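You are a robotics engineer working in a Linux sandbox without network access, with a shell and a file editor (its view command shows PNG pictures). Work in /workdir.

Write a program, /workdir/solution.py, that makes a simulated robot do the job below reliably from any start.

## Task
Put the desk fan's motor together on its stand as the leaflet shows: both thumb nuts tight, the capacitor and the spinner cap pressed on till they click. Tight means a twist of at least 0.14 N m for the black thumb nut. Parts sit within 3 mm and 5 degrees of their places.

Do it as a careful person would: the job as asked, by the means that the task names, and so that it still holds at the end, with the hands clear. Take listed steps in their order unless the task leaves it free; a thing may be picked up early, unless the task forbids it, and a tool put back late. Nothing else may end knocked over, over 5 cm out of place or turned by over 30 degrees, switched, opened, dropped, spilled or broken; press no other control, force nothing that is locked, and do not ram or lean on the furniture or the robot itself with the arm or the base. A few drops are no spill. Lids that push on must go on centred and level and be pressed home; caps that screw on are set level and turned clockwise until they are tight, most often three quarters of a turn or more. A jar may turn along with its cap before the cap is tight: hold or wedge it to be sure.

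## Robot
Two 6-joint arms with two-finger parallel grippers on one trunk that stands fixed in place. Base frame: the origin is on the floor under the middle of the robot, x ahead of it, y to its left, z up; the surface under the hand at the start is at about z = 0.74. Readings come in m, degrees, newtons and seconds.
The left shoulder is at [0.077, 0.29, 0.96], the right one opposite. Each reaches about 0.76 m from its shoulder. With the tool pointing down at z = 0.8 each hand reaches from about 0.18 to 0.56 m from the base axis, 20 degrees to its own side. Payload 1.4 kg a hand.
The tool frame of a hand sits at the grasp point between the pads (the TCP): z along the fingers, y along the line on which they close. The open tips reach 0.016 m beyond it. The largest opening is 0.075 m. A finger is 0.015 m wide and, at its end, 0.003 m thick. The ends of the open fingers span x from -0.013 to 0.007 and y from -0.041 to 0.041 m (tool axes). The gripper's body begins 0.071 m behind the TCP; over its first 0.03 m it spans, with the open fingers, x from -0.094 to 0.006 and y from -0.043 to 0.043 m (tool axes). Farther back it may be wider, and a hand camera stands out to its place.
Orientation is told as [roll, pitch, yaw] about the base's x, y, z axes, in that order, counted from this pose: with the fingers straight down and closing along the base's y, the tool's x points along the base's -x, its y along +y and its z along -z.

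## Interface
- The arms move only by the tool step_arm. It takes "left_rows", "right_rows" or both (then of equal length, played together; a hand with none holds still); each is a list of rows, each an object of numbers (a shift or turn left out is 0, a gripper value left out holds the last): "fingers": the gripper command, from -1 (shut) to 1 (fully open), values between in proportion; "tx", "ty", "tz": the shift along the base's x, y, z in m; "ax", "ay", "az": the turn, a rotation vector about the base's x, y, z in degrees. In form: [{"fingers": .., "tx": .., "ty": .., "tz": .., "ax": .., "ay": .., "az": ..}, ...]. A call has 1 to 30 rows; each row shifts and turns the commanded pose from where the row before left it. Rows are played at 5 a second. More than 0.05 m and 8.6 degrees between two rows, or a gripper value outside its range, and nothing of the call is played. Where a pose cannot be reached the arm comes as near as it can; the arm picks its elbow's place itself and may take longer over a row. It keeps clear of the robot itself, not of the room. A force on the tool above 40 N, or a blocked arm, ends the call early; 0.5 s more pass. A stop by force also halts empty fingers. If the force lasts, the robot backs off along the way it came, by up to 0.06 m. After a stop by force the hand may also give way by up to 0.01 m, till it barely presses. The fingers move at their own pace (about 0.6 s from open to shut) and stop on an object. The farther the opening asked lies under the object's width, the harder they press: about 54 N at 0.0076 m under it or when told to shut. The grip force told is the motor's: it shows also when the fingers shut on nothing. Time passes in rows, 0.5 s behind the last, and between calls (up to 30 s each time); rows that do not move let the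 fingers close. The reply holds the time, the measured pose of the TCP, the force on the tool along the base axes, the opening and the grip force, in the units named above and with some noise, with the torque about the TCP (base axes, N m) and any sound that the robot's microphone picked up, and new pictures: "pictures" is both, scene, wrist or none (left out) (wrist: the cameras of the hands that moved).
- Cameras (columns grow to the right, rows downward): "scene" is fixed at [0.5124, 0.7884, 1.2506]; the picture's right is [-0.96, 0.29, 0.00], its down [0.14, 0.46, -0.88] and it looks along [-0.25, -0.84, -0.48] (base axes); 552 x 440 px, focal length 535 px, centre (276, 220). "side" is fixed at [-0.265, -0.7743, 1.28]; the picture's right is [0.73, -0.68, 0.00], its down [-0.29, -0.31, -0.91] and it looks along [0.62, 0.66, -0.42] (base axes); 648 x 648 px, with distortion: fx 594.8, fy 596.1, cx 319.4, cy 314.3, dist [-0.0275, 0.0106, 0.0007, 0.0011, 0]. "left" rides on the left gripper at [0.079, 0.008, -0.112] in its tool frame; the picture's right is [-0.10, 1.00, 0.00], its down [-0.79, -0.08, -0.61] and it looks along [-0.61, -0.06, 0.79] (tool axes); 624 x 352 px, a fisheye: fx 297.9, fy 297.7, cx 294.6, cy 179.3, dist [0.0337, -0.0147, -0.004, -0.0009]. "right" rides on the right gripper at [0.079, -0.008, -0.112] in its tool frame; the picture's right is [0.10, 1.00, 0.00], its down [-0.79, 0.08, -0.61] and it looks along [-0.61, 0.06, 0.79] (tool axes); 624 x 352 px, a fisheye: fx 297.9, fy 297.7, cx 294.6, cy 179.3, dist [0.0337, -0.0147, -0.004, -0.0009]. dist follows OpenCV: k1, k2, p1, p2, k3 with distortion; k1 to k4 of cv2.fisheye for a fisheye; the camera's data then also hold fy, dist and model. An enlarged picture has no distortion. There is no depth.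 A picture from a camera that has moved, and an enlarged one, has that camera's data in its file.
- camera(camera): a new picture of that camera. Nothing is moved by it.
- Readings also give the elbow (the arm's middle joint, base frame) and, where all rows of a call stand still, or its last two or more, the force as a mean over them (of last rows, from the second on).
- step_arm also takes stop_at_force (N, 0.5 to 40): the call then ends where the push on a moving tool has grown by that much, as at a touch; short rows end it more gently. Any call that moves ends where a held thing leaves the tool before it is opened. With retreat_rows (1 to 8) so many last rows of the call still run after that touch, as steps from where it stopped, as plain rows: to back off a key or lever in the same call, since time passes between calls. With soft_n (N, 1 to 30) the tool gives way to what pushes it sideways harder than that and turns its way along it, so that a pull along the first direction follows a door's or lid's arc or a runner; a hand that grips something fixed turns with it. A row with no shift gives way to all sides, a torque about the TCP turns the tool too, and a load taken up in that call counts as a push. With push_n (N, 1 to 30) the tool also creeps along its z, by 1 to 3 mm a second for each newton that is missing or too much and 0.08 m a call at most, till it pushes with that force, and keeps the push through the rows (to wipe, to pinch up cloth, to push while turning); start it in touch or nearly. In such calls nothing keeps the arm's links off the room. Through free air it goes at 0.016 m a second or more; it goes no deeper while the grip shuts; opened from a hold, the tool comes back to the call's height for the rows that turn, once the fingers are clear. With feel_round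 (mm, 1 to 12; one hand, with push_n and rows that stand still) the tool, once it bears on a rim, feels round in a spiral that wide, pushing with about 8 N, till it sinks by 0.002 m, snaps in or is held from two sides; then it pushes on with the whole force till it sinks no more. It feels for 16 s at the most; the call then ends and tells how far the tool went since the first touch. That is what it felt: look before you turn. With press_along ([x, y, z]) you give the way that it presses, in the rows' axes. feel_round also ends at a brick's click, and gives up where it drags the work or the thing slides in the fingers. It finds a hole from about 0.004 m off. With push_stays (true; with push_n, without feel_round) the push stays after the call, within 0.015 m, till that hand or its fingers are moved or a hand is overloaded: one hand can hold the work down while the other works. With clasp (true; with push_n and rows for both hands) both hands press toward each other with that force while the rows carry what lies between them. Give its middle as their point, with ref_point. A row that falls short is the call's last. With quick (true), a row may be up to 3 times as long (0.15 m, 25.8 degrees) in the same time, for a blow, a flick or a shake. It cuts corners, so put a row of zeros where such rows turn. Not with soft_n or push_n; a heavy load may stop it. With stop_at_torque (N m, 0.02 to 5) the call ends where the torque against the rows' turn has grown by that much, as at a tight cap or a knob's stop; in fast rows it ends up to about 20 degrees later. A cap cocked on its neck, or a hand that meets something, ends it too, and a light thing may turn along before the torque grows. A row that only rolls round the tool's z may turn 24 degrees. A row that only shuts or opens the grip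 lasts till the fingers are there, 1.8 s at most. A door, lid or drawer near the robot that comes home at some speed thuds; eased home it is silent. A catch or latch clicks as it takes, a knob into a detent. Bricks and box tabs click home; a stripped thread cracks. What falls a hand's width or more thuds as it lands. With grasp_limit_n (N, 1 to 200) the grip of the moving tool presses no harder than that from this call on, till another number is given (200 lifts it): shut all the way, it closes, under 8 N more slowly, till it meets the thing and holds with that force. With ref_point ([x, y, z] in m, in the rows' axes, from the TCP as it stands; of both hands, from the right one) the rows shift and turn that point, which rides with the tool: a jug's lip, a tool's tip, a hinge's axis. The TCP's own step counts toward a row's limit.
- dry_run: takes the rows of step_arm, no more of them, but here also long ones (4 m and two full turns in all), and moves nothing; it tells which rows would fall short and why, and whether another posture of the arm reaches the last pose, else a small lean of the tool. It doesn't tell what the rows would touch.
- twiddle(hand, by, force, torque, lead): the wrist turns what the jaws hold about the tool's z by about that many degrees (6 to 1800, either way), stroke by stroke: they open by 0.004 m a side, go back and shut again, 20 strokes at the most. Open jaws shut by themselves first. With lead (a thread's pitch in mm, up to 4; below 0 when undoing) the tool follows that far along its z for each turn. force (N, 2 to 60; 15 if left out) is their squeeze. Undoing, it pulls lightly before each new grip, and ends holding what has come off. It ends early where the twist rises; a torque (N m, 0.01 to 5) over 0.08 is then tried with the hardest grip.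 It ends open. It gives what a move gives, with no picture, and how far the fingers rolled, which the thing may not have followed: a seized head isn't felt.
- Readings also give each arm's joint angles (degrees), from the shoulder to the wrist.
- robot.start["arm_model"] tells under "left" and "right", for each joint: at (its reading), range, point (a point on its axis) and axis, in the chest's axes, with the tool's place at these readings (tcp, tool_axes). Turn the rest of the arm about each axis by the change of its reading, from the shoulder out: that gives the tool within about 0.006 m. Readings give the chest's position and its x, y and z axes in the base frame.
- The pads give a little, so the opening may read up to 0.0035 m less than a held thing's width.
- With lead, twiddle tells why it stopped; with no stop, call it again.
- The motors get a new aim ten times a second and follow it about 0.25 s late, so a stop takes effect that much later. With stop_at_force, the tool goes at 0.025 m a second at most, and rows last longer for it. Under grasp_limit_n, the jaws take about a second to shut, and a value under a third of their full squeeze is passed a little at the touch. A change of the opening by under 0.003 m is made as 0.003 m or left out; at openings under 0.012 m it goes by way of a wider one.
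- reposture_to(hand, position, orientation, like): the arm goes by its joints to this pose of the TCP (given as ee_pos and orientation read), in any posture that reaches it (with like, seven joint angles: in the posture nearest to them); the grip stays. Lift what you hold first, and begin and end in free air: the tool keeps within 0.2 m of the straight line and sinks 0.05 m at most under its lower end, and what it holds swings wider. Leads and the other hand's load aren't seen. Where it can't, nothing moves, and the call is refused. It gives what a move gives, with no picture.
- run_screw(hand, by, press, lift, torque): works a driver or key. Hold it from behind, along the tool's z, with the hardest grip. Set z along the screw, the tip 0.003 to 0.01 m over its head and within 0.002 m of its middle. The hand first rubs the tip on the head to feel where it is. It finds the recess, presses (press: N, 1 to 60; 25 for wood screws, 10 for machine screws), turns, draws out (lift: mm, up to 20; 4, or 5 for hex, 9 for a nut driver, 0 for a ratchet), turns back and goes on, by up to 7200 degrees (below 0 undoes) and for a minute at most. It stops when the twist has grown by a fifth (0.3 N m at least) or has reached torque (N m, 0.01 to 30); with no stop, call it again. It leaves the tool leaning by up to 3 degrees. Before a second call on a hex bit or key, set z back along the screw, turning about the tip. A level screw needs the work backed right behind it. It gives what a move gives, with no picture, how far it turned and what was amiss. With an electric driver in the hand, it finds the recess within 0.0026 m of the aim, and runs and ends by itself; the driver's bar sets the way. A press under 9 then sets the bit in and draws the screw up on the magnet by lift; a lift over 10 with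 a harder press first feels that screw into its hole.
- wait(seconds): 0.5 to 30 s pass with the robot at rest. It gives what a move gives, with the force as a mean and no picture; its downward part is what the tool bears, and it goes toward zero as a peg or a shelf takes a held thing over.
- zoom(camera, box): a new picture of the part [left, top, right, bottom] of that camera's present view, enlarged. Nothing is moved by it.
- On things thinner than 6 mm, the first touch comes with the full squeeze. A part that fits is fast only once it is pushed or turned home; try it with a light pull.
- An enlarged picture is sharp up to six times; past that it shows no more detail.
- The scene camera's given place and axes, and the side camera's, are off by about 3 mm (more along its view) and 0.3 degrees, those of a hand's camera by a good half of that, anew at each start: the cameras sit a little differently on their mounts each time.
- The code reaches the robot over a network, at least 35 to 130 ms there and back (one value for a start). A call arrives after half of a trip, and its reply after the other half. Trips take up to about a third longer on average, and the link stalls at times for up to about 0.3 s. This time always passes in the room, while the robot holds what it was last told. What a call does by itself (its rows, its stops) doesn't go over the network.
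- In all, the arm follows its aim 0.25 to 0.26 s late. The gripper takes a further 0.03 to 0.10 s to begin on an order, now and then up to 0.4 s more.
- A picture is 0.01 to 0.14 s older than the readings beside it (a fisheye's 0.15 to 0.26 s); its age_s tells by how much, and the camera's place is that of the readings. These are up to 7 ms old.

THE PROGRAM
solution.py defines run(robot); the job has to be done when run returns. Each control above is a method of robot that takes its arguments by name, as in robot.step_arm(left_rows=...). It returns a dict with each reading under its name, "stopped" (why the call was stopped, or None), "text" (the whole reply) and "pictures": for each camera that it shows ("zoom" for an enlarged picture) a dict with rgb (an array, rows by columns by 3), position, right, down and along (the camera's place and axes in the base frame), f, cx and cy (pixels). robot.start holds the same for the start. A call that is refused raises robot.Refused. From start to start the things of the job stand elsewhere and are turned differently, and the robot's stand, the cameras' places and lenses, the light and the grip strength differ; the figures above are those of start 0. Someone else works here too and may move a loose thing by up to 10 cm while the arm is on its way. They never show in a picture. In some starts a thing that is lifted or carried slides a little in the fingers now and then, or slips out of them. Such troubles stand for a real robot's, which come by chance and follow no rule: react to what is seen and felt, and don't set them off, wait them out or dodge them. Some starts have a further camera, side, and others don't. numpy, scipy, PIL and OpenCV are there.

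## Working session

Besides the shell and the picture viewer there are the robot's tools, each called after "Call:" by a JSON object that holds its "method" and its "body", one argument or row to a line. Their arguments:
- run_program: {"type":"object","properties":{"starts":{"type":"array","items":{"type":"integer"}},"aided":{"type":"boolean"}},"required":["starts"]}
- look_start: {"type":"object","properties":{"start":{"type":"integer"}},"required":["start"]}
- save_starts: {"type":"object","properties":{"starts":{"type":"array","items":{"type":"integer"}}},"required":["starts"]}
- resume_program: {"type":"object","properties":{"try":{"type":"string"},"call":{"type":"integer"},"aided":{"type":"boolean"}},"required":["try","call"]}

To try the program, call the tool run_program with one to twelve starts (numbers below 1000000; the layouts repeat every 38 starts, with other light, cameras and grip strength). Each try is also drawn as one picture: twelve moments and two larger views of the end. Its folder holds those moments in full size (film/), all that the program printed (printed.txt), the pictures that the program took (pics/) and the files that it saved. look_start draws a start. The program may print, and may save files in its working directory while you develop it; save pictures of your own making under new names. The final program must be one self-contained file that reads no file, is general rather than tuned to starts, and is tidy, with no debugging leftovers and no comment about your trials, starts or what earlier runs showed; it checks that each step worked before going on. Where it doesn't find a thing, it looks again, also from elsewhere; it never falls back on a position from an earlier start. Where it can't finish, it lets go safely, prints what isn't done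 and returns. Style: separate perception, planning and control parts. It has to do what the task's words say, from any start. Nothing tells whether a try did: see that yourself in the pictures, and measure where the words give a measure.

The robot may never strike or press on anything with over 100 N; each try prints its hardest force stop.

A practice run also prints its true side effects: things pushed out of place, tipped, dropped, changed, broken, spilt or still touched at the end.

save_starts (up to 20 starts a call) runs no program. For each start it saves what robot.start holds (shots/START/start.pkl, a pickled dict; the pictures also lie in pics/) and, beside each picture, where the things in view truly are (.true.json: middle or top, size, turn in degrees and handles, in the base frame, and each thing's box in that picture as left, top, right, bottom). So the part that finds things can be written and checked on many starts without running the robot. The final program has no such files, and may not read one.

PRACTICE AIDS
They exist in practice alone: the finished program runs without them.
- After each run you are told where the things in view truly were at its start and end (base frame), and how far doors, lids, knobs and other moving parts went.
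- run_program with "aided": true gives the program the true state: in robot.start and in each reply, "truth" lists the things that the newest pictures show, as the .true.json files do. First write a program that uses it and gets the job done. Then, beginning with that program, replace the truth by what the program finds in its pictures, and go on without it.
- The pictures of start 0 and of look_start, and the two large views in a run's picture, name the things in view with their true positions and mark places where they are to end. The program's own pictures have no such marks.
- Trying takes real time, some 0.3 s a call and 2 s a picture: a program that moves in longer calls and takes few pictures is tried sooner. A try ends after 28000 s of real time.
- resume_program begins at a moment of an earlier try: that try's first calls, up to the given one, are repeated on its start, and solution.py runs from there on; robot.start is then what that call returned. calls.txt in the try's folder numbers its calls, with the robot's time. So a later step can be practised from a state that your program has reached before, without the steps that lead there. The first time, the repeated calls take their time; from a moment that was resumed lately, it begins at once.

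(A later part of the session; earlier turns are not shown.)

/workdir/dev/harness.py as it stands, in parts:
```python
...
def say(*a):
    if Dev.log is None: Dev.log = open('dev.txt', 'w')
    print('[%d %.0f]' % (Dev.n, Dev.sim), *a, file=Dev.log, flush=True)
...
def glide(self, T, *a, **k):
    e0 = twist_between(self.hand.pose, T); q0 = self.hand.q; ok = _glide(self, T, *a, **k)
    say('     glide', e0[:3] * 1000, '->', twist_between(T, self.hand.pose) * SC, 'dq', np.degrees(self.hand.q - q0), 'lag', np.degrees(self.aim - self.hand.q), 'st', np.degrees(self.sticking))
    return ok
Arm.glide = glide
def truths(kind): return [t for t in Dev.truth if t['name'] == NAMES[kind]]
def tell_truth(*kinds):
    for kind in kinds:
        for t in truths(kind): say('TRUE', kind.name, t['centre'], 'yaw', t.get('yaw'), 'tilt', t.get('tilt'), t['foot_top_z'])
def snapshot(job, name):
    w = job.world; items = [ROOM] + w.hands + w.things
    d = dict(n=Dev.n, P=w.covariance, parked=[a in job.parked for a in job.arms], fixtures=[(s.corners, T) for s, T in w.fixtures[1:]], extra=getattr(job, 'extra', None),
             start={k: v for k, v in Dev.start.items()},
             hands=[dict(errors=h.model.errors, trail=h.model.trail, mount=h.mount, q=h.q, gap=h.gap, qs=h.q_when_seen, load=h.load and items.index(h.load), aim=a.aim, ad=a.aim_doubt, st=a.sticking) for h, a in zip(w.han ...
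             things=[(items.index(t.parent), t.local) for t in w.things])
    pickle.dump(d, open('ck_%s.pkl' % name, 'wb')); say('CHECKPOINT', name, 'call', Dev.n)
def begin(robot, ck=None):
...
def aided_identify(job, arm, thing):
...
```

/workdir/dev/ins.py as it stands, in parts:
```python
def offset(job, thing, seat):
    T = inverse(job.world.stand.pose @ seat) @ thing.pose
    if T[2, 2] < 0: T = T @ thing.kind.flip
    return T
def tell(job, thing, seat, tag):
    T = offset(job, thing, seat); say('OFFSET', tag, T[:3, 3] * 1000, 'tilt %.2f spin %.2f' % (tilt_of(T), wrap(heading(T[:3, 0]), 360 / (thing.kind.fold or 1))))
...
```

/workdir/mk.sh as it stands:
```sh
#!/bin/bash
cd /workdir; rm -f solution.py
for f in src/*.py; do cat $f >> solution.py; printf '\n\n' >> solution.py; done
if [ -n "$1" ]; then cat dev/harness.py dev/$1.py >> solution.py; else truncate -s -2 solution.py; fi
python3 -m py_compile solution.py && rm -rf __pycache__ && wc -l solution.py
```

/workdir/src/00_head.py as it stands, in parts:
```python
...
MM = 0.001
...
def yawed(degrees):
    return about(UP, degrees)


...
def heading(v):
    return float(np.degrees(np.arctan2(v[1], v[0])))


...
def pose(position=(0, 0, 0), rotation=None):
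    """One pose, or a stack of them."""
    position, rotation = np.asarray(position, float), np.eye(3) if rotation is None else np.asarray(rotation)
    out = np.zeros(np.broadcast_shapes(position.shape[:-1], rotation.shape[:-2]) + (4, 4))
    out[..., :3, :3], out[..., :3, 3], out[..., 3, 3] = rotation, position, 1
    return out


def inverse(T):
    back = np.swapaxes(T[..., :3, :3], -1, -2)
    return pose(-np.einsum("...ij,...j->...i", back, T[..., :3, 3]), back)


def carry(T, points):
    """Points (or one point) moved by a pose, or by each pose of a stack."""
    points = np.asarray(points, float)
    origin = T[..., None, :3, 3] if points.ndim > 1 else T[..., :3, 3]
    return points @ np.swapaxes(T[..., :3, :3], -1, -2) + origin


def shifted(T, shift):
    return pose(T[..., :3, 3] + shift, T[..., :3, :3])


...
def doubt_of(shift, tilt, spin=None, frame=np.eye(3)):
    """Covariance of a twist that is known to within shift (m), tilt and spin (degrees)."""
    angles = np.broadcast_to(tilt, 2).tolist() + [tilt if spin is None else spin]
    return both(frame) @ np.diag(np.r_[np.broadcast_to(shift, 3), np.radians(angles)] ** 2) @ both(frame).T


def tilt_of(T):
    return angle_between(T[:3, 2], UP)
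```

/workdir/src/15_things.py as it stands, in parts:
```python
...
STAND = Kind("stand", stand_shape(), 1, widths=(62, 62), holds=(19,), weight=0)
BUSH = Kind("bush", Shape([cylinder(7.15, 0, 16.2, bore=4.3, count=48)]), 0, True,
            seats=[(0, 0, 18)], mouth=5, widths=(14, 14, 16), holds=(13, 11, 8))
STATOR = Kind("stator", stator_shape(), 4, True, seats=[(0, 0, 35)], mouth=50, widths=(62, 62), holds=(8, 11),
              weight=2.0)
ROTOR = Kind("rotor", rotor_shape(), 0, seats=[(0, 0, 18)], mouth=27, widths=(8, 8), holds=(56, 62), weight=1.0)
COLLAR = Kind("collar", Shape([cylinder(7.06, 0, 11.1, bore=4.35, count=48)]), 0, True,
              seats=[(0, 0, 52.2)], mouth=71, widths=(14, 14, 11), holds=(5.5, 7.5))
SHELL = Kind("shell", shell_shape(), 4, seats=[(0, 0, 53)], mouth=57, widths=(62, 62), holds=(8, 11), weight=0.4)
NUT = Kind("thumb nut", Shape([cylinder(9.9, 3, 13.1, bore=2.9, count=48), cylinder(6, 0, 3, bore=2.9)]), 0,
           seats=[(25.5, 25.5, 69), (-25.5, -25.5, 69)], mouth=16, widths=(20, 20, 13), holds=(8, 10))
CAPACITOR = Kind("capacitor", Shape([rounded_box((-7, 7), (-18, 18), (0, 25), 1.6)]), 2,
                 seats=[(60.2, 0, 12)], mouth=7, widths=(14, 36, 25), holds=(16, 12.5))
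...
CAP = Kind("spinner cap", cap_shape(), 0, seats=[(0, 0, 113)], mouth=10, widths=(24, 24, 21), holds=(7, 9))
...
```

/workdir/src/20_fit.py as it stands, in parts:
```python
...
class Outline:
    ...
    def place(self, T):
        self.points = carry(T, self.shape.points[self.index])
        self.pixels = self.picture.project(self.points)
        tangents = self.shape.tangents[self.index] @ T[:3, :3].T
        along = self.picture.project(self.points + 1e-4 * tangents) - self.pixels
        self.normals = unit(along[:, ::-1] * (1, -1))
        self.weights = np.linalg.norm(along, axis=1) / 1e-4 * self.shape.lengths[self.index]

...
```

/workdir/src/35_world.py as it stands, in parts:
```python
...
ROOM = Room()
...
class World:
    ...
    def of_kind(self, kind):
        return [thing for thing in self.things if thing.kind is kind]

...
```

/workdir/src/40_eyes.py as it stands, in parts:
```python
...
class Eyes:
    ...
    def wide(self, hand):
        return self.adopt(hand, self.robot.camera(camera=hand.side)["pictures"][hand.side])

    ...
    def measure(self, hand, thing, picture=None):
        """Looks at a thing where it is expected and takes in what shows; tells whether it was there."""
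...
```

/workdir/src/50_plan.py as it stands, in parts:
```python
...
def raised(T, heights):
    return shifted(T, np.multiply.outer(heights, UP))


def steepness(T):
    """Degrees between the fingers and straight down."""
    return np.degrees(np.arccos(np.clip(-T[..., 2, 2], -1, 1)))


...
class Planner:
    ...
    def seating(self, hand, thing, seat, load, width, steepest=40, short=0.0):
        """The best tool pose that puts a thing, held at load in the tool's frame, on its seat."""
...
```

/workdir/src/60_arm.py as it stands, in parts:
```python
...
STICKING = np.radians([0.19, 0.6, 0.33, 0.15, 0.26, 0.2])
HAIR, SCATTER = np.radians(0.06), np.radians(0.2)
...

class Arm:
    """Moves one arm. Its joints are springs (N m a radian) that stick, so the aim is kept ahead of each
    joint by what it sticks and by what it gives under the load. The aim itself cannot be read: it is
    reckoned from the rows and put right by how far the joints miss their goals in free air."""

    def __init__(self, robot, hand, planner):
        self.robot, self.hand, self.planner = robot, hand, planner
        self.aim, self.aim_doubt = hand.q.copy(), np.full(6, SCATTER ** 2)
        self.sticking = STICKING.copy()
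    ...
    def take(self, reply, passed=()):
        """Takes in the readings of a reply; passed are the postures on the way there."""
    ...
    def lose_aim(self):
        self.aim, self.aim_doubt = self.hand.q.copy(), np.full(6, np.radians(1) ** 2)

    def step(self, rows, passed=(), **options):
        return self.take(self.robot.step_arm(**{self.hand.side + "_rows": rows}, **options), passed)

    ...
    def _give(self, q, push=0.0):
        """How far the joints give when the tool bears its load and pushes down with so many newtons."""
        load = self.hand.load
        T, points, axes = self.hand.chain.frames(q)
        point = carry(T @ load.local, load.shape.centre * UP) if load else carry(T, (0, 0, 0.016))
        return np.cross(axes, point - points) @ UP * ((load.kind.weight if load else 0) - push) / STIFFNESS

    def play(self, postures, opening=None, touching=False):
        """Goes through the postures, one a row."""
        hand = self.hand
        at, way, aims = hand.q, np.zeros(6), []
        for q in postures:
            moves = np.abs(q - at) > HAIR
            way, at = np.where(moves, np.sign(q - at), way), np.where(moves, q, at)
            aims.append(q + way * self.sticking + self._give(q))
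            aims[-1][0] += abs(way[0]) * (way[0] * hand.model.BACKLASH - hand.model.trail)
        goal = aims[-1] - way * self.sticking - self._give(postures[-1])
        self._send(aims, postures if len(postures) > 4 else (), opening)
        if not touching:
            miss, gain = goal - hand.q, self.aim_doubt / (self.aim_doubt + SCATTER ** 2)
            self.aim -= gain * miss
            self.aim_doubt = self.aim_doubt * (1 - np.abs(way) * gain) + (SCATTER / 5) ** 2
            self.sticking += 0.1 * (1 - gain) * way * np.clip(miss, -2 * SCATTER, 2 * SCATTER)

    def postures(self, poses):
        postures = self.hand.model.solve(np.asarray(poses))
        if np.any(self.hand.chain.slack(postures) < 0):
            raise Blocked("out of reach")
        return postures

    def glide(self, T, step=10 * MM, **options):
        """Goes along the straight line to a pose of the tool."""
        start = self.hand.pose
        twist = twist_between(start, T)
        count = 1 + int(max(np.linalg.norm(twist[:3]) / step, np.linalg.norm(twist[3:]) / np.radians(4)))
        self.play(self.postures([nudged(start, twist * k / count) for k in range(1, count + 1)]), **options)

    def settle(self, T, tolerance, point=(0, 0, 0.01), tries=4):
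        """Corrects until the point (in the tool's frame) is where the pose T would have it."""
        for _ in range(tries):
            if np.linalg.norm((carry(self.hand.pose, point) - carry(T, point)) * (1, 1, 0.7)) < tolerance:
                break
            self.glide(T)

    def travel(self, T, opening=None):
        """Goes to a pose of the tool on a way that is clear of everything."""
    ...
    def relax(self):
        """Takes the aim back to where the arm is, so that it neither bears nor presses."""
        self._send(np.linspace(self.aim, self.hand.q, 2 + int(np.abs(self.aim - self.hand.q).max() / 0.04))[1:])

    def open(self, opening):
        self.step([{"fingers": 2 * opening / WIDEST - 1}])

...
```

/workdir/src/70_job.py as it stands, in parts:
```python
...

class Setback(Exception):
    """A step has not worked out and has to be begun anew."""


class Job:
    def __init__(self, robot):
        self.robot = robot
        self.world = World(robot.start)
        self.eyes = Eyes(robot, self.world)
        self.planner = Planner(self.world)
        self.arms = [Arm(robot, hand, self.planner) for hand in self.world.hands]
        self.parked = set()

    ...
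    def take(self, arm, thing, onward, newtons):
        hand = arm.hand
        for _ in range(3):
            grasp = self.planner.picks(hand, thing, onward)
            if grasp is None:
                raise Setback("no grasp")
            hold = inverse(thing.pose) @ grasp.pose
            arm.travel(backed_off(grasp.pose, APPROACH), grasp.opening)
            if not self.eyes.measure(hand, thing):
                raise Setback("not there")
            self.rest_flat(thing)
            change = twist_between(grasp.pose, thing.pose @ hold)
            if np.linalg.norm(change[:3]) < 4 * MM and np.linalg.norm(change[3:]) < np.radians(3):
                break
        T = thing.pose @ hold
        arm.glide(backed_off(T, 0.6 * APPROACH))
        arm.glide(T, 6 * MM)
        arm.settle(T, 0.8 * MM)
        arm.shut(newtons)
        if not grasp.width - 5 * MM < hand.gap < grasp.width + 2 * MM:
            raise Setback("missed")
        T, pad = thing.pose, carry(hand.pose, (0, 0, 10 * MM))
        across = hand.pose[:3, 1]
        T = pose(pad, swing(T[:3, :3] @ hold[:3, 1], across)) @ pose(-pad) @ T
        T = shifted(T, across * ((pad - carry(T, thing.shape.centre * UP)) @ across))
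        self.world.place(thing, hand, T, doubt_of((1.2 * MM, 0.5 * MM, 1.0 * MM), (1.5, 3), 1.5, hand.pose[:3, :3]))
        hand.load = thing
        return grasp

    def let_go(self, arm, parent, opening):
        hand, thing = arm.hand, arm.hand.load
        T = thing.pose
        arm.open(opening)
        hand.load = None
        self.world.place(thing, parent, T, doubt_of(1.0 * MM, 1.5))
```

```bash
cd /workdir && for s in 31 12; do grep -E "OFFSET" runs/014_start$s/dev.txt | cut -c1-100; done; grep glide runs/014_start31/dev.txt | cut -c1-250 | sed -n 1,24p
```

```text
[30 51] OFFSET hover [ 1.05 -2.17 20.4 ] tilt 0.37 spin -19.95
[33 56] OFFSET believed [ 0.58 -0.23  8.33] tilt 0.16 spin -20.07
[35 56] OFFSET seen [-0.72  0.34  7.61] tilt 0.16 spin -20.01
[37 59] OFFSET PECK 0 off 0.0 [1.82 0.8  4.92] tilt 0.44 spin -20.11
[38 65] OFFSET    STIR [-0.29  0.35 -1.33] tilt 0.29 spin -20.14
[41 68] OFFSET PECK 1 off 1.5 [-1.09  0.98  4.91] tilt 0.24 spin -20.01
[42 74] OFFSET    STIR [0.54 1.24 4.69] tilt 0.65 spin -20.15
[46 78] OFFSET PECK 2 off 0.0 [1.63 0.56 4.78] tilt 0.30 spin -19.98
[47 84] OFFSET    STIR [ 2.89 -0.05  4.58] tilt 0.42 spin -20.25
[50 88] OFFSET PECK 3 off 2.0 [0.86 1.02 4.53] tilt 0.02 spin -20.04
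[51 94] OFFSET    STIR [4.47 2.01 4.61] tilt 0.98 spin -20.26
[57 99] OFFSET PECK 4 off 0.0 [-0.31  0.72  1.2 ] tilt 0.29 spin -20.10
[60 102] OFFSET PECK 5 off 1.5 [1.05 0.65 4.32] tilt 0.07 spin -20.24
[61 108] OFFSET    STIR [4.58 0.79 4.68] tilt 0.85 spin -20.34
[65 112] OFFSET PECK 6 off 0.0 [1.21 0.79 4.13] tilt 0.46 spin -20.02
[66 118] OFFSET    STIR [ 3.98 -0.15  4.4 ] tilt 0.60 spin -20.25
[71 123] OFFSET PECK 7 off 2.0 [ 3.05 -1.16  4.17] tilt 0.42 spin -20.12
[72 129] OFFSET    STIR [ 4.73 -0.04  4.36] tilt 0.80 spin -20.35
[78 134] OFFSET PECK 8 off 0.0 [-1.34 -0.   -1.09] tilt 0.45 spin -20.03
[81 137] OFFSET PECK 9 off 1.5 [0.5  0.75 4.15] tilt 0.21 spin -19.96
[82 143] OFFSET    STIR [ 5.19 -1.28  4.34] tilt 0.76 spin -20.35
[86 148] OFFSET PECK 10 off 0.0 [-0.74  0.48 -1.37] tilt 0.19 spin -19.83
[91 153] OFFSET PECK 11 off 2.0 [1.49 1.13 4.01] tilt 0.13 spin -20.14
[92 159] OFFSET    STIR [3.45 1.09 4.11] tilt 0.28 spin -20.34
[98 164] OFFSET PECK 12 off 0.0 [0.79 0.07 4.28] tilt 0.14 spin -20.07
[99 170] OFFSET    STIR [-0.91 -0.55 -0.93] tilt 0.45 spin -20.10
[104 175] OFFSET PECK 13 off 1.5 [1.41 1.43 4.12] tilt 0.35 spin -19.85
[105 181] OFFSET    STIR [2.03 1.07 4.1 ] tilt 0.29 spin -20.21
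[110 186] OFFSET PECK 14 off 0.0 [0.59 0.3  3.91] tilt 0.21 spin -20.05
[111 192] OFFSET    STIR [0.71 0.57 3.84] tilt 0.35 spin -20.02
[115 196] OFFSET PECK 15 off 2.0 [-0.28  2.14  4.21] tilt 0.14 spin -20.01
[116 202] OFFSET    STIR [3.57 0.76 4.19] tilt 0.88 spin -20.23
[29 46] OFFSET hover [-1.3   0.37 19.89] tilt 0.49 spin 140.00
[32 51] OFFSET believed [ 0.57 -0.6   8.45] tilt 0.20 spin 140.20
[34 51] OFFSET seen [ 0.94 -0.84  8.29] tilt 0.26 spin 140.16
[36 54] OFFSET PECK 0 off 0.0 [-1.29  0.69  5.  ] tilt 0.26 spin 139.90
[37 60] OFFSET    STIR [ 0.79 -0.54 -1.65] tilt 0.45 spin 139.91
[40 63] OFFSET PECK 1 off 1.5 [ 0.65 -1.47  4.76] tilt 0.05 spin 140.09
[41 69] OFFSET    STIR [-0.92 -0.53  4.81] tilt 0.45 spin 139.71
[46 74] OFFSET PECK 2 off 0.0 [-2.18  1.03  5.07] tilt 0.54 spin 140.12
[47 80] OFFSET    STIR [ 1.53  0.1  -1.75] tilt 0.24 spin 139.71
[50 84] OFFSET PECK 3 off 2.0 [-2.3  -0.14  4.59] tilt 0.16 spin 140.17
[51 90] OFFSET    STIR [-3.15  0.54  4.76] tilt 0.28 spin 140.11
[57 95] OFFSET PECK 4 off 0.0 [-1.62  0.83  4.47] tilt 0.52 spin 140.22
[58 101] OFFSET    STIR [-0.47  0.91  4.38] tilt 0.45 spin 140.09
[62 105] OFFSET PECK 5 off 1.5 [-0.94  0.18  4.4 ] tilt 0.12 spin 140.06
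[63 111] OFFSET    STIR [-3.15  2.14  4.43] tilt 0.34 spin 139.89
[67 116] OFFSET PECK 6 off 0.0 [-2.44  1.85  4.33] tilt 0.72 spin 139.99
[68 122] OFFSET    STIR [-2.73  1.56  4.33] tilt 0.62 spin 139.79
[72 126] OFFSET PECK 7 off 2.0 [-0.94  2.12  4.47] tilt 0.03 spin 140.03
[73 132] OFFSET    STIR [-2.97  3.28  4.19] tilt 0.64 spin 139.89
[79 137] OFFSET PECK 8 off 0.0 [-0.35  0.36  4.21] tilt 0.09 spin 140.06
[80 143] OFFSET    STIR [-0.05  0.88  4.32] tilt 0.43 spin 139.91
[85 149] OFFSET PECK 9 off 1.5 [-2.11  0.63  4.47] tilt 0.08 spin 140.12
[86 155] OFFSET    STIR [-1.71  1.58  4.47] tilt 0.15 spin 139.80
[89 158] OFFSET PECK 10 off 0.0 [ 0.76  0.03 -2.48] tilt 0.30 spin 140.05
[94 163] OFFSET PECK 11 off 2.0 [-1.35 -0.54  4.32] tilt 0.33 spin 139.91
[95 169] OFFSET    STIR [-3.3   0.53  4.24] tilt 0.29 spin 139.90
[100 174] OFFSET PECK 12 off 0.0 [-0.52  0.35  4.31] tilt 0.16 spin 139.92
[101 180] OFFSET    STIR [-2.62  1.39  4.14] tilt 0.45 spin 139.81
[105 184] OFFSET PECK 13 off 1.5 [-2.11 -0.55  4.4 ] tilt 0.07 spin 140.11
[106 190] OFFSET    STIR [-0.66  0.89  4.11] tilt 0.30 spin 139.82
[110 194] OFFSET PECK 14 off 0.0 [ 0.3  -0.21 -0.07] tilt 0.16 spin 140.07
[113 197] OFFSET PECK 15 off 2.0 [-0.32 -2.    4.56] tilt 0.08 spin 140.11
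[114 203] OFFSET    STIR [-1.47 -1.48  4.32] tilt 0.21 spin 139.91
[21 38]      glide [  0.08   0.95 -11.99] -> [ 0.35 -0.08  1.89 -0.02 -0.13  0.21] dq [ 0.06  1.15  0.55 -1.98 -0.1  -1.79] lag [-0.03  0.78  0.28 -0.23  0.03 -0.41] st [0.2  0.58 0.28 0.12 0.24 0.27]
[22 40]      glide [ -0.34   0.09 -19.89] -> [-0.07 -0.12  1.65 -0.02 -0.13  0.2 ] dq [-0.01  2.06  1.1  -3.16  0.   -0.01] lag [ 0.02  0.86  0.14 -0.16  0.03 -0.41] st [0.2  0.61 0.26 0.12 0.24 0.29]
[23 41]      glide [ 0.07  0.12 -1.65] -> [-1.26 -0.16 -0.54 -0.11  0.37 -0.11] dq [ 0.01  0.5  -0.26  0.27 -0.02 -0.31] lag [ 0.01  0.48 -0.19 -0.25  0.04 -0.18] st [0.2  0.6  0.26 0.12 0.24 0.27]
[24 42]      glide [1.26 0.16 0.54] -> [-0.56  0.02 -0.2  -0.03  0.16 -0.  ] dq [-0.   -0.11  0.06 -0.18  0.05  0.11] lag [ 0.02 -0.64  0.28 -0.23  0.    0.3 ] st [0.2  0.6  0.26 0.13 0.24 0.28]
[26 45]      glide [ 0.  0. 40.] -> [ 0.01 -0.   -0.73 -0.01  0.13 -0.03] dq [ 0.07 -4.31 -2.55  7.    0.01 -0.03] lag [-0.05 -0.78 -0.17  0.1  -0.03  0.03] st [0.2  0.62 0.25 0.13 0.24 0.28]
[31 54]      glide [  0.88   2.1  -12.41] -> [ 1.1   0.42  1.17 -0.3  -0.08  0.09] dq [-0.57  0.75  1.13 -1.9   0.1  -0.29] lag [-0.06  0.75  0.18 -0.01  0.37 -0.18] st [0.19 0.64 0.24 0.12 0.23 0.26]
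[32 55]      glide [-1.1  -0.42 -1.17] -> [-0.14  0.91 -1.   -0.14  0.18  0.13] dq [ 0.27  0.17  0.23 -0.08 -0.01  0.07] lag [ 0.32  0.63 -0.49  0.3   0.4   0.29] st [0.2  0.64 0.26 0.14 0.24 0.26]
[33 56]      glide [ 0.14 -0.91  1.  ] -> [ 0.24 -0.53  0.33 -0.15  0.04 -0.07] dq [ 0.15  0.11 -0.54  0.31  0.07 -0.05] lag [ 0.21 -0.1  -0.07  0.07  0.36  0.07] st [0.2  0.64 0.24 0.13 0.26 0.26]
[36 58]      glide [ 0.18 -0.78  0.39] -> [ 1.05 -0.35 -0.   -0.14  0.14  0.07] dq [-0.03  0.46 -1.01  0.48 -0.06  0.08] lag [ 0.31 -0.38  0.45 -0.34  0.41  0.3 ] st [0.21 0.64 0.21 0.13 0.27 0.26]
[37 59]      glide [-1.05  0.35 -9.  ] -> [ 1.66 -0.77  5.92 -0.06 -0.43 -0.11] dq [ 0.17 -0.19  1.02 -1.27  0.39 -0.02] lag [ 0.18  1.01  0.84 -0.75  0.07  0.07] st [0.21 0.64 0.21 0.13 0.27 0.26]
[39 66]      glide [ 0.  0. 10.] -> [-0.37  0.45 -4.34  0.23  0.18  0.08] dq [ 0.07 -0.18 -0.91  1.37  0.08  0.08] lag [-0.06 -1.09 -0.21  0.35 -0.06 -0.06] st [0.21 0.67 0.21 0.15 0.27 0.26]
[40 67]      glide [0.03 0.65 3.68] -> [ 0.14 -0.13 -1.04 -0.01 -0.02 -0.04] dq [-0.16 -1.14  1.53 -0.99 -0.08 -0.07] lag [-0.22 -0.79  0.17  0.01 -0.27  0.03] st [0.21 0.68 0.2  0.13 0.27 0.26]
[41 68]      glide [-0.14  0.13 -7.96] -> [ 0.09  0.02  5.92 -0.1  -0.22 -0.01] dq [ 0.03 -0.22  0.87 -0.87  0.04  0.03] lag [-0.03  1.42  0.1  -0.53 -0.04  0.01] st [0.21 0.68 0.2  0.13 0.27 0.26]
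[43 75]      glide [ 0.  0. 10.] -> [-0.74  0.67  0.19  0.15  0.12 -0.02] dq [ 0.08 -0.76 -0.83  1.79  0.06 -0.02] lag [-0.07 -0.66 -0.32  0.05 -0.04  0.01] st [0.21 0.68 0.21 0.12 0.27 0.26]
[44 76]      glide [-0.28 -1.12 -6.89] -> [ 1.17 -0.47  1.63 -0.07 -0.44  0.06] dq [ 0.03  0.87 -0.51 -0.41 -0.23  0.22] lag [-0.04  0.86 -0.3   0.09 -0.42  0.2 ] st [0.21 0.7  0.22 0.1  0.29 0.26]
[45 77]      glide [-1.17  0.47 -1.63] -> [ 0.64 -0.53 -0.21  0.14  0.1   0.01] dq [-0.06  0.84 -1.13  0.86 -0.14 -0.05] lag [ 0.03  0.2   0.62 -0.38 -0.33 -0.28] st [0.21 0.66 0.19 0.07 0.29 0.26]
[46 78]      glide [-0.64  0.53 -8.79] -> [ 1.41 -0.8   5.79 -0.05 -0.3   0.02] dq [ 0.02 -0.18  0.99 -1.24  0.07  0.02] lag [-0.03  0.9   1.04 -0.89 -0.13 -0.04] st [0.21 0.66 0.19 0.07 0.29 0.26]
[48 86]      glide [ 0.  0. 10.] -> [-2.16  1.46 -3.62  0.42  0.58  0.06] dq [ 0.05 -0.26 -0.85  1.83  0.01  0.05] lag [-0.03 -1.03 -0.33 -0.03 -0.01 -0.04] st [0.21 0.7  0.2  0.06 0.29 0.26]
[49 86]      glide [ 2.36  0.81 -2.97] -> [-0.37 -0.26 -0.54 -0.03 -0.16  0.05] dq [-0.22  0.05  0.64 -1.13  0.07  0.08] lag [-0.26  0.86 -0.28  0.36 -0.05 -0.09] st [0.22 0.72 0.17 0.03 0.29 0.26]
[50 88]      glide [ 0.37  0.26 -8.46] -> [-0.66 -0.14  5.53 -0.01 -0.02 -0.04] dq [-0.    0.28  0.14 -0.3  -0.06 -0.1 ] lag [-0.05  1.28  0.27 -0.69 -0.29 -0.27] st [0.22 0.72 0.17 0.03 0.29 0.26]
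[52 95]      glide [ 0.  0. 10.] -> [ 0.68 -0.75  0.13 -0.16 -0.12 -0.  ] dq [ 0.   -0.61 -1.18  1.6  -0.06  0.  ] lag [-0.   -0.8  -0.03  0.11  0.05  0.  ] st [0.22 0.72 0.15 0.03 0.29 0.26]
[55 97]      glide [-3.91  2.11 -6.69] -> [ 1.68 -0.55  2.94 -0.18 -0.42  0.05] dq [ 0.1   0.75 -0.44  0.65  0.07  0.28] lag [-0.04  0.92  0.    0.04 -0.06  0.25] st [0.22 0.74 0.14 0.03 0.29 0.26]
[56 98]      glide [-1.68  0.55 -2.94] -> [-0.02 -0.18  0.92 -0.12  0.13 -0.05] dq [-0.01  0.31 -0.07  0.27 -0.26 -0.11] lag [ 0.03  0.68  0.36 -0.21 -0.17  0.07] st [0.22 0.74 0.16 0.03 0.28 0.26]
[57 99]      glide [ 0.02  0.18 -9.92] -> [ 0.38  0.62  2.19  0.24  0.16 -0.1 ] dq [-0.05  0.84  0.18 -0.79  0.28 -0.04] lag [ 0.1   0.47  1.07 -0.96  0.17  0.4 ] st [0.22 0.74 0.16 0.03 0.28 0.26]
```

```bash
cd /workdir && export OMP_NUM_THREADS=1 && python3 - <<'E'
p='/workdir/src/60_arm.py'; s=open(p).read()
s=s.replace("def play(self, postures, opening=None, touching=False):\n        \"\"\"Goes through the postures, one a row.\"\"\"","def play(self, postures, opening=None, push=None):\n        \"\"\"Goes through the postures, one a row; with a push (N, downward), it may be in touch.\"\"\"")
s=s.replace("aims.append(q + way * self.sticking + self._give(q))","aims.append(q + way * self.sticking + self._give(q, push or 0))").replace("if not touching:","if push is None:")
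s=s.replace("            self.sticking += 0.1 * (1 - gain) * way * np.clip(miss, -2 * SCATTER, 2 * SCATTER)\n","            self.sticking = np.clip(self.sticking + 0.05 * way * miss, 0.7 * STICKING, 1.4 * STICKING)\n")
open(p,'w').write(s)
E
cat > dev/x6.py <<'E'
exec(open('/workdir/dev/ins.py').read())
@guarded
def run(robot):
    job = begin(robot, '/workdir/runs/014_start31/ck_over_bush.pkl'); w, e, P = job.world, job.eyes, job.planner; L, R = job.arms
    rng = np.random.default_rng(0)
    arm = L; h = arm.hand; th = w.of_kind(BUSH)[0]; seat = BUSH.seats[0]
    alike = pose(rotation=yawed(heading(offset(job, th, seat)[:3, 0])))
    if th.pose[2, 2] < 0: alike = alike @ BUSH.flip
    goal = lambda z: raised(w.stand.pose @ seat @ pose((-.0006, .0002, 0)) @ alike, z) @ inverse(th.local)
    m = 4.7 * MM
    for k in range(20):
        a = rng.uniform(0, 6.3); off = np.array([np.cos(a), np.sin(a), 0]) * 1.6 * MM
        g = lambda z: shifted(goal(z), off)
        arm.glide(g(m + 3 * MM)); arm.settle(g(m + 3 * MM), 1.2 * MM, th.local[:3, 3], 2)
        arm.glide(g(m - 1 * MM), push=1.0); tell(job, th, seat, 'PECK %d' % k)
        z = offset(job, th, seat)[2, 3]
        if z > m - 1.5 * MM:
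            if k % 4 == 3:
                r = arm.step([{}] * 5, push_n=4, feel_round=4, press_along=[0, 0, -1]); tell(job, th, seat, '   FEEL'); arm.lose_aim()
                if not r['stopped']: arm.glide(raised(h.pose, 25 * MM))
            else:
                n = np.arange(27); rad = (0.7 + (3.0, 3.0, 4.5)[k % 4] * n / 26) * MM; push = (1.0, 2.0, 2.0)[k % 4]
                ps = [shifted(g(z - 0.5 * MM), rr * np.array([np.cos(i * 0.8), np.sin(i * 0.8), 0])) for i, rr in zip(n, rad)]
                arm.play(arm.postures(ps + [g(z - 1 * MM)]), push=push); tell(job, th, seat, '   STIR %d' % (k % 4))
        arm.glide(raised(h.pose, 10 * MM))
E
./mk.sh x6; grep CHECK runs/014_start31/dev.txt
```

```text
1612 solution.py
[16 26] CHECKPOINT survey call 16
[35 56] CHECKPOINT over_bush call 35
```

Call:
{"method": "resume_program", "body": {
  "try": "014_start31",
  "call": 35,
  "aided": true
}}

```text
start 31: the program ran to its end; ended at 326 s after 107 calls; force stops 0; side effects: fan bush is still touched; picture: runs/015_start31/film.png
truly, at the start (base frame, m): blue motor stand middle [0.446, 0.037, 0.783], turned -47.0 degrees; bronze bush middle [0.429, 0.322, 0.756], turned 159.0 degrees; wound stator middle [0.335, -0.134, 0.765], turned 160.0 degrees; rotor with its shaft middle [0.51, 0.324, 0.804], turned -87.0 degrees; red fibre collar middle [0.521, 0.268, 0.753], turned -105.0 degrees; front motor shell middle [0.281, -0.337, 0.755], turned -72.0 degrees; teal fan blade middle [0.462, -0.237, 0.761], turned -95.0 degrees; black thumb nut middle [0.256, 0.371, 0.746], turned -121.0 degrees; black thumb nut middle [0.289, 0.269, 0.754], turned 44.0 degrees; yellow run capacitor middle [0.334, 0.266, 0.755], turned -30.0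 degrees; white spinner cap middle [0.405, 0.366, 0.758], turned -146.0 degrees; small fan parts board middle [0.415, 0.319, 0.752], turned -87.0 degrees; large fan parts board middle [0.418, -0.225, 0.744], turned -95.0 degrees; fan motor leaflet middle [0.686, -0.016, 0.873], turned -89.0 degrees; red t-shirt middle [0.691, 0.339, 0.772], its own corners (two of the hem, then the upper outer ends) [[0.687, 0.418, 0.741], [0.695, 0.346, 0.741], [0.593, 0.29, 0.741], [0.768, 0.394, 0.741]], the middle of its top edge [0.669, 0.256, 0.745], 20% lying open
truly, at the end (base frame, m): blue motor stand middle [0.446, 0.037, 0.783], turned -47.0 degrees; bronze bush middle [0.433, 0.047, 0.786], turned 60.0 degrees; wound stator middle [0.335, -0.134, 0.765], turned 160.0 degrees; rotor with its shaft middle [0.51, 0.324, 0.804], turned -87.0 degrees; red fibre collar middle [0.521, 0.268, 0.753], turned -105.0 degrees; front motor shell middle [0.281, -0.337, 0.755], turned -72.0 degrees; teal fan blade middle [0.462, -0.237, 0.761], turned -95.0 degrees; black thumb nut middle [0.256, 0.371, 0.746], turned -121.0 degrees; black thumb nut middle [0.289, 0.269, 0.754], turned 44.0 degrees; yellow run capacitor middle [0.334, 0.266, 0.755], turned -30.0 degrees; white spinner cap middle [0.405, 0.366, 0.758], turned -146.0 degrees; fan motor leaflet middle [0.686, -0.016, 0.873], turned -89.0 degrees; large fan parts board middle [0.418, -0.225, 0.744], turned -95.0 degrees; small fan parts board middle [0.415, 0.319, 0.752], turned -87.0 degrees; mug middle [0.07, -0.61, 0.847], turned 110.0 degrees; red t-shirt middle [0.691, 0.339, 0.772], its own corners (two of the hem, then the upper outer ends) [[0.687, 0.418, 0.741], [0.695, 0.346, 0.741], [0.593, 0.29, 0.741],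 [0.768, 0.394, 0.741]], the middle of its top edge [0.669, 0.256, 0.745], 20% lying open
calls 142 sim 326.3 real 497 cpu 6
```

```bash
cd /workdir && grep -E "OFFSET|feel_round" runs/015_start31/dev.txt | sed -E 's/spin.*//; s/\{.*\}//' | cut -c1-230
```

```text
[39 61] OFFSET PECK 0 [-0.12 -1.75  5.26] tilt 0.23 
[40 67] OFFSET    STIR 0 [0.13 0.63 1.14] tilt 0.44 
[43 70] OFFSET PECK 1 [-1.35  1.82  5.19] tilt 0.11 
[44 76] OFFSET    STIR 1 [-0.68  1.88  5.35] tilt 0.42 
[49 82] OFFSET PECK 2 [0.25 2.12 5.35] tilt 0.02 
[50 88] OFFSET    STIR 2 [-0.17  0.69 -1.26] tilt 0.28 
[54 92] OFFSET PECK 3 [0.1  1.09 5.53] tilt 0.08 
[55 109]    step l 5  [437.7  49.6 786.9] F [-1.8, 2.0, 6.3] M [0.04, -0.06, 0.04] g 12.3  ['the left tool went since the first touch: [0.0, -0.0004, -0.0001]']
[55 109] OFFSET    FEEL [0.19 1.95 4.55] tilt 0.63 
[60 115] OFFSET PECK 4 [ 2.82 -0.63  5.48] tilt 0.52 
[61 122] OFFSET    STIR 0 [-0.33  0.09  0.47] tilt 0.22 
[64 125] OFFSET PECK 5 [1.81 0.8  4.86] tilt 0.24 
[65 131] OFFSET    STIR 1 [2.34 0.14 4.89] tilt 0.37 
[69 135] OFFSET PECK 6 [-0.23 -1.54  4.85] tilt 0.11 
[70 142] OFFSET    STIR 2 [ 0.79 -1.56  5.21] tilt 0.51 
[74 146] OFFSET PECK 7 [ 0.12 -1.23  4.91] tilt 0.20 
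[75 163]    step l 5  [435.7  47.8 786.9] F [-3.3, 2.1, 6.0] M [-0.03, 0.03, -0.04] g 12.3  ['the left tool went since the first touch: [-0.0002, -0.0005, 0.0001]']
[75 163] OFFSET    FEEL [ 0.12 -0.66  4.54] tilt 1.02 
[80 169] OFFSET PECK 8 [-1.   -1.84  4.83] tilt 0.10 
[81 175] OFFSET    STIR 0 [-0.   -0.65  0.54] tilt 0.11 
[86 180] OFFSET PECK 9 [0.41 0.44 2.09] tilt 0.17 
[90 184] OFFSET PECK 10 [ 1.35 -0.08  4.42] tilt 0.03 
[91 191] OFFSET    STIR 2 [3.1  1.09 4.7 ] tilt 0.46 
[96 196] OFFSET PECK 11 [2.96 1.89 5.27] tilt 0.41 
[97 214]    step l 5  [439.5  47.1 786.3] F [-1.8, -0.5, 7.5] M [0.07, -0.1, 0.08] g 12.3  ['the left tool went since the first touch: [-0.0001, -0.0005, 0.0]']
[97 214] OFFSET    FEEL [3.42 1.59 4.02] tilt 0.90 
[102 219] OFFSET PECK 12 [0.54 0.06 4.38] tilt 0.32 
[103 226] OFFSET    STIR 0 [1.01 0.15 4.34] tilt 0.24 
[108 231] OFFSET PECK 13 [0.44 1.15 3.77] tilt 0.22 
[109 237] OFFSET    STIR 1 [1.52 1.84 4.4 ] tilt 0.52 
[112 240] OFFSET PECK 14 [ 0.03 -1.37  4.58] tilt 0.19 
[113 247] OFFSET    STIR 2 [ 0.98 -1.08  4.29] tilt 0.34 
[117 251] OFFSET PECK 15 [0.55 1.44 4.81] tilt 0.41 
[118 269]    step l 5  [437.5  48.4 786. ] F [4.7, -2.7, 6.7] M [0.04, -0.05, 0.01] g 12.3  ['the left tool went since the first touch: [-0.0001, -0.0004, -0.0002]']
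[118 269] OFFSET    FEEL [1.13 1.15 3.8 ] tilt 1.27 
[124 275] OFFSET PECK 16 [ 1.84 -0.03  4.71] tilt 0.16 
[125 282] OFFSET    STIR 0 [-0.27  0.15  0.19] tilt 0.20 
[130 287] OFFSET PECK 17 [-3.35 -2.18  4.85] tilt 0.55 
[131 293] OFFSET    STIR 1 [-2.58 -1.58  4.81] tilt 0.24 
[135 297] OFFSET PECK 18 [-1.18  1.3   4.7 ] tilt 0.16 
[136 304] OFFSET    STIR 2 [-0.43  0.61 -0.67] tilt 0.49 
[139 307] OFFSET PECK 19 [-2.14 -0.84  4.64] tilt 0.19 
[140 324]    step l 5  [434.2  49.6 786.6] F [-1.7, 0.8, 5.2] M [0.05, -0.03, 0.01] g 12.3  ['the left tool went since the first touch: [-0.0002, -0.0005, -0.0001]']
[140 324] OFFSET    FEEL [-2.4  -0.65  4.13] tilt 0.92 
```

```bash
cd /workdir && export OMP_NUM_THREADS=1 && cat > src/65_seat.py <<'E'
class Seating:
    """Brings the thing in a hand down onto its seat on the stand."""

    def __init__(self, arm, eyes, seat, guide):
        """The guide is the part, if any, into which or onto which the thing goes first."""
        self.arm, self.eyes, self.seat, self.guide = arm, eyes, seat, guide
        self.hand, self.thing, self.stand = arm.hand, arm.hand.load, eyes.world.stand
        self.mouth = self.thing.kind.mouth
        self.placed = None

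    def choose(self, T):
        """Fixes which way round the thing goes, from the tool's pose at the seat."""
        wanted = inverse(self.stand.pose @ self.seat) @ T @ self.thing.local
        self.placed = self.seat @ min(self.thing.kind.alike, key=lambda way: np.abs(way - wanted).sum())

    def goal(self, height):
        """The tool's pose with the thing at this height over its seat."""
        T = raised(self.placed, height)
        if self.guide:
            origin, axis = self.guide.local[:3, 3], self.guide.local[:3, 2]
            level = carry(self.guide.local, self.guide.shape.hull)[:, 2].max()
            aside = (origin + axis * (level - origin[2]) / axis[2]) * (1, 1, 0)
            T = shifted(T, aside * np.clip(2 * height / self.mouth - 0.5, 0, 1))
        return self.stand.pose @ T @ inverse(self.thing.local)

    def height(self):
        here = inverse(self.stand.pose) @ self.thing.pose
        return (carry(here, self.thing.shape.centre) - carry(self.placed, self.thing.shape.centre))[2]

    def look(self):
        if not self.eyes.measure(self.hand, self.stand):
            raise Setback("the stand is not where it was")
        if self.guide:
            self.eyes.measure(self.hand, self.guide)
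        if not self.eyes.measure(self.hand, self.thing):
            raise Setback("it has slid in the fingers")

    def stir(self, push):
        """Rubs the thing lightly round on what it has met, so that it drops in where it can."""
        T, steps = self.goal(self.height() - 0.5 * MM), np.arange(27)
        spiral = (0.8 + 0.14 * steps) * MM * np.exp(0.8j * steps)
        poses = shifted(T, np.c_[spiral.real, spiral.imag, 0 * steps])
        self.arm.play(self.arm.postures([*poses, raised(T, -MM)]), push=push)

    def sink(self, low):
        """Lowers the thing to a height over its seat; tells whether it got there."""
        while self.height() > low + 2 * MM:
            before = self.height()
            target = max(min(before - (4 if before > self.mouth - 4 * MM else 14) * MM, self.mouth - 2.5 * MM), low - MM)
            self.arm.glide(self.goal(target), 6 * MM, push=1.0)
            if self.height() > target + 2 * MM + 0.25 * (before - target - 5 * MM) and self.height() > low + 2 * MM:
                before = self.height()
                self.stir(0.9 if before > self.mouth - 4 * MM else 1.8)
                if self.height() > before - 1.5 * MM:
                    return False
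        return True

    def lower(self, low=0.0):
        arm = self.arm
        arm.travel(self.goal(self.mouth + 14 * MM))
        for attempt in range(8):
            if attempt % 2 == 0:
                self.look()
            arm.glide(self.goal(self.mouth + 3 * MM), 6 * MM)
            arm.settle(self.goal(self.mouth + 3 * MM), 1.1 * MM, self.thing.local[:3, 3], 3)
            if self.sink(low):
                return
            arm.glide(self.goal(self.mouth + 5 * MM), 6 * MM, push=0.0)
        raise Setback("it does not go in")
E
python3 - <<'E'
p='/workdir/src/70_job.py'; s=open(p).read()
a=s.index('class Setback'); b=s.index('class Job'); blk=s[a:b]; s=s[:a]+s[b:]; open(p,'w').write(s)
p='/workdir/src/60_arm.py'; s=open(p).read(); s=s.replace('class Arm:',blk+'class Arm:'); open(p,'w').write(s)
p='/workdir/dev/harness.py'; s=open(p).read()
s=s.replace("def truths(kind)","""def tell(s, tag):
    T = inverse(s.stand.pose @ s.placed) @ s.thing.pose
    say('OFFSET', s.thing.kind.name, tag, (inverse(s.stand.pose) @ s.thing.pose - s.placed)[:3, 3] * 1000, 'mouth %.0f tilt %.2f spin %.2f' % (s.mouth * 1000, tilt_of(T), heading(T[:3, 0])), 'goal', (s.goal(s.height()) - s.hand.pose)[:2, 3] * 1000)
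def _told(name):
    f = getattr(Seating, name)
    def g(self, *a, **k):
        if name != 'look': tell(self, 'before ' + name)
        r = f(self, *a, **k); tell(self, 'after ' + name); return r
    setattr(Seating, name, g)
for n_ in ('look', 'stir', 'sink'): _told(n_)
def truths(kind)""")
s=s.replace(", 'dq', np.degrees(self.hand.q - q0), 'lag', np.degrees(self.aim - self.hand.q), 'st', np.degrees(self.sticking))",", 'lag', np.degrees(self.aim - self.hand.q), k.get('push', ''))")
open(p,'w').write(s)
E
cat > dev/ins.py <<'E'
def fetch(job, arm, thing, seat, newtons=50, short=0.0, steepest=40, guide=None):
    w, e, P, h = job.world, job.eyes, job.planner, arm.hand
    for k in range(3):
        t = min(truths(thing.kind), key=lambda t: np.linalg.norm(t['centre'] - thing.centre), default=None)
        if t: w.place(thing, ROOM, pose(np.array(t['centre']) - thing.shape.centre), doubt_of(.003, 8, 5))
        aided_identify(job, arm, thing)
        if thing.kind is NUT and thing.pose[2, 2] < 0: w.place(thing, ROOM, thing.pose @ NUT.flip, doubt_of(.001, 2))
        try: g = job.take(arm, thing, lambda load, width: P.seating(h, thing, seat, load, width, steepest, short), newtons); break
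        except Setback as x:
            say('SETBACK', x); arm.open(0.05); arm.glide(raised(h.pose, 0.08)); e.wide(h)
    say('grasp', thing.kind.name, g.cost, steepness(g.pose), thing.local[:3, 3] * 1000)
    r = P.seating(h, thing, seat, inverse(g.pose) @ g.seen, g.width, steepest + 3, short)
    arm.glide(raised(h.pose, 40 * MM)); e.measure(h, thing)
    r = P.seating(h, thing, seat, thing.local, g.width, steepest + 3, short) or r
    s = Seating(arm, e, seat, guide); s.choose(r.pose); s.opening = r.opening
    return s
def release(job, s):
    w, e, h, arm, thing = job.world, job.eyes, s.hand, s.arm, s.thing
    z = s.height(); arm.relax(); tell(s, 'relaxed'); job.let_go(arm, w.stand, s.opening)
    w.place(thing, w.stand, raised(w.stand.pose @ s.placed, z * (thing.kind in (NUT, CAP, CAPACITOR))), doubt_of((.0007, .0007, .0015), 1.5))
    arm.glide(raised(h.pose, s.mouth + 15 * MM)); e.measure(h, w.stand); e.measure(h, thing); tell(s, 'released'); tell_truth(thing.kind, STAND)
E
sed -i 's/        T = thing.pose @ hold$/        T = thing.pose @ hold; grasp.seen = grasp.pose @ inverse(hold)/' src/70_job.py
cat > dev/x3.py <<'E'
exec(open('/workdir/dev/ins.py').read())
@guarded
def run(robot):
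    job = begin(robot, '/workdir/runs/014_start31/ck_survey.pkl'); w, e, P = job.world, job.eyes, job.planner; L, R = job.arms
    one = lambda k: w.of_kind(k)[0]
    for arm, kind, guide in ((L, BUSH, None), (R, STATOR, None), (L, ROTOR, BUSH), (L, COLLAR, ROTOR), (R, SHELL, ROTOR)):
        short = 0.004 * (kind is COLLAR)
        s = fetch(job, arm, one(kind), kind.seats[0], short=short, guide=guide and one(guide))
        s.lower(short); release(job, s); snapshot(job, 'after_' + kind.name)
E
./mk.sh x3
```

```text
1677 solution.py
```

Call:
{"method": "resume_program", "body": {
  "try": "014_start31",
  "call": 16,
  "aided": true
}}

```text
start 31: the program ran to its end; ended at 226 s after 91 calls; force stops 0; side effects: none; picture: runs/016_start31/film.png
truly, at the start (base frame, m): blue motor stand middle [0.446, 0.037, 0.783], turned -47.0 degrees; bronze bush middle [0.429, 0.322, 0.756], turned 159.0 degrees; wound stator middle [0.335, -0.134, 0.765], turned 160.0 degrees; rotor with its shaft middle [0.51, 0.324, 0.804], turned -87.0 degrees; red fibre collar middle [0.521, 0.268, 0.753], turned -105.0 degrees; front motor shell middle [0.281, -0.337, 0.755], turned -72.0 degrees; teal fan blade middle [0.462, -0.237, 0.761], turned -95.0 degrees; black thumb nut middle [0.256, 0.371, 0.746], turned -121.0 degrees; black thumb nut middle [0.289, 0.269, 0.754], turned 44.0 degrees; yellow run capacitor middle [0.334, 0.266, 0.755], turned -30.0 degrees; white spinner cap middle [0.405, 0.366, 0.758], turned -146.0 degrees; small fan parts board middle [0.415, 0.319, 0.752], turned -87.0 degrees; large fan parts board middle [0.418, -0.225, 0.744], turned -95.0 degrees; fan motor leaflet middle [0.686, -0.016, 0.873], turned -89.0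 degrees; red t-shirt middle [0.691, 0.339, 0.772], its own corners (two of the hem, then the upper outer ends) [[0.687, 0.418, 0.741], [0.695, 0.346, 0.741], [0.593, 0.29, 0.741], [0.768, 0.394, 0.741]], the middle of its top edge [0.669, 0.256, 0.745], 20% lying open
truly, at the end (base frame, m): blue motor stand middle [0.446, 0.037, 0.783], turned -47.0 degrees; bronze bush middle [0.437, 0.047, 0.766], turned -167.0 degrees; wound stator middle [0.436, 0.046, 0.786], turned 133.0 degrees; rotor with its shaft middle [0.437, 0.047, 0.814], turned -117.0 degrees; red fibre collar middle [0.521, 0.268, 0.753], turned -105.0 degrees; front motor shell middle [0.281, -0.337, 0.755], turned -72.0 degrees; teal fan blade middle [0.462, -0.237, 0.761], turned -95.0 degrees; black thumb nut middle [0.256, 0.371, 0.746], turned -121.0 degrees; black thumb nut middle [0.289, 0.269, 0.754], turned 44.0 degrees; yellow run capacitor middle [0.333, 0.266, 0.755], turned -99.0 degrees; white spinner cap middle [0.404, 0.366, 0.758], turned -146.0 degrees; small fan parts board middle [0.415, 0.32, 0.752], turned -87.0 degrees; red t-shirt middle [0.691, 0.339, 0.772], its own corners (two of the hem, then the upper outer ends) [[0.687, 0.418, 0.741], [0.695, 0.346, 0.741], [0.593, 0.29, 0.741], [0.768, 0.394, 0.741]], the middle of its top edge [0.669, 0.256, 0.745], 20% lying open; mug middle [0.07, -0.61, 0.847], turned 110.0 degrees; large fan parts board middle [0.418, -0.225, 0.744], turned -95.0 degrees; fan motor leaflet middle [0.686, -0.016, 0.873], turned -89.0 degrees
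Traceback (most recent call last):
  File "solution.py", line 1665, in run
    try: body(robot)
         ~~~~^^^^^^^
  File "solution.py", line 1676, in run
    s = fetch(job, arm, one(kind), kind.seats[0], short=short, guide=guide and one(guide))
  File "<string>", line 11, in fetch
UnboundLocalError: cannot access local variable 'g' where it is not associated with a value

calls 107 sim 225.9 real 386 cpu 98
```

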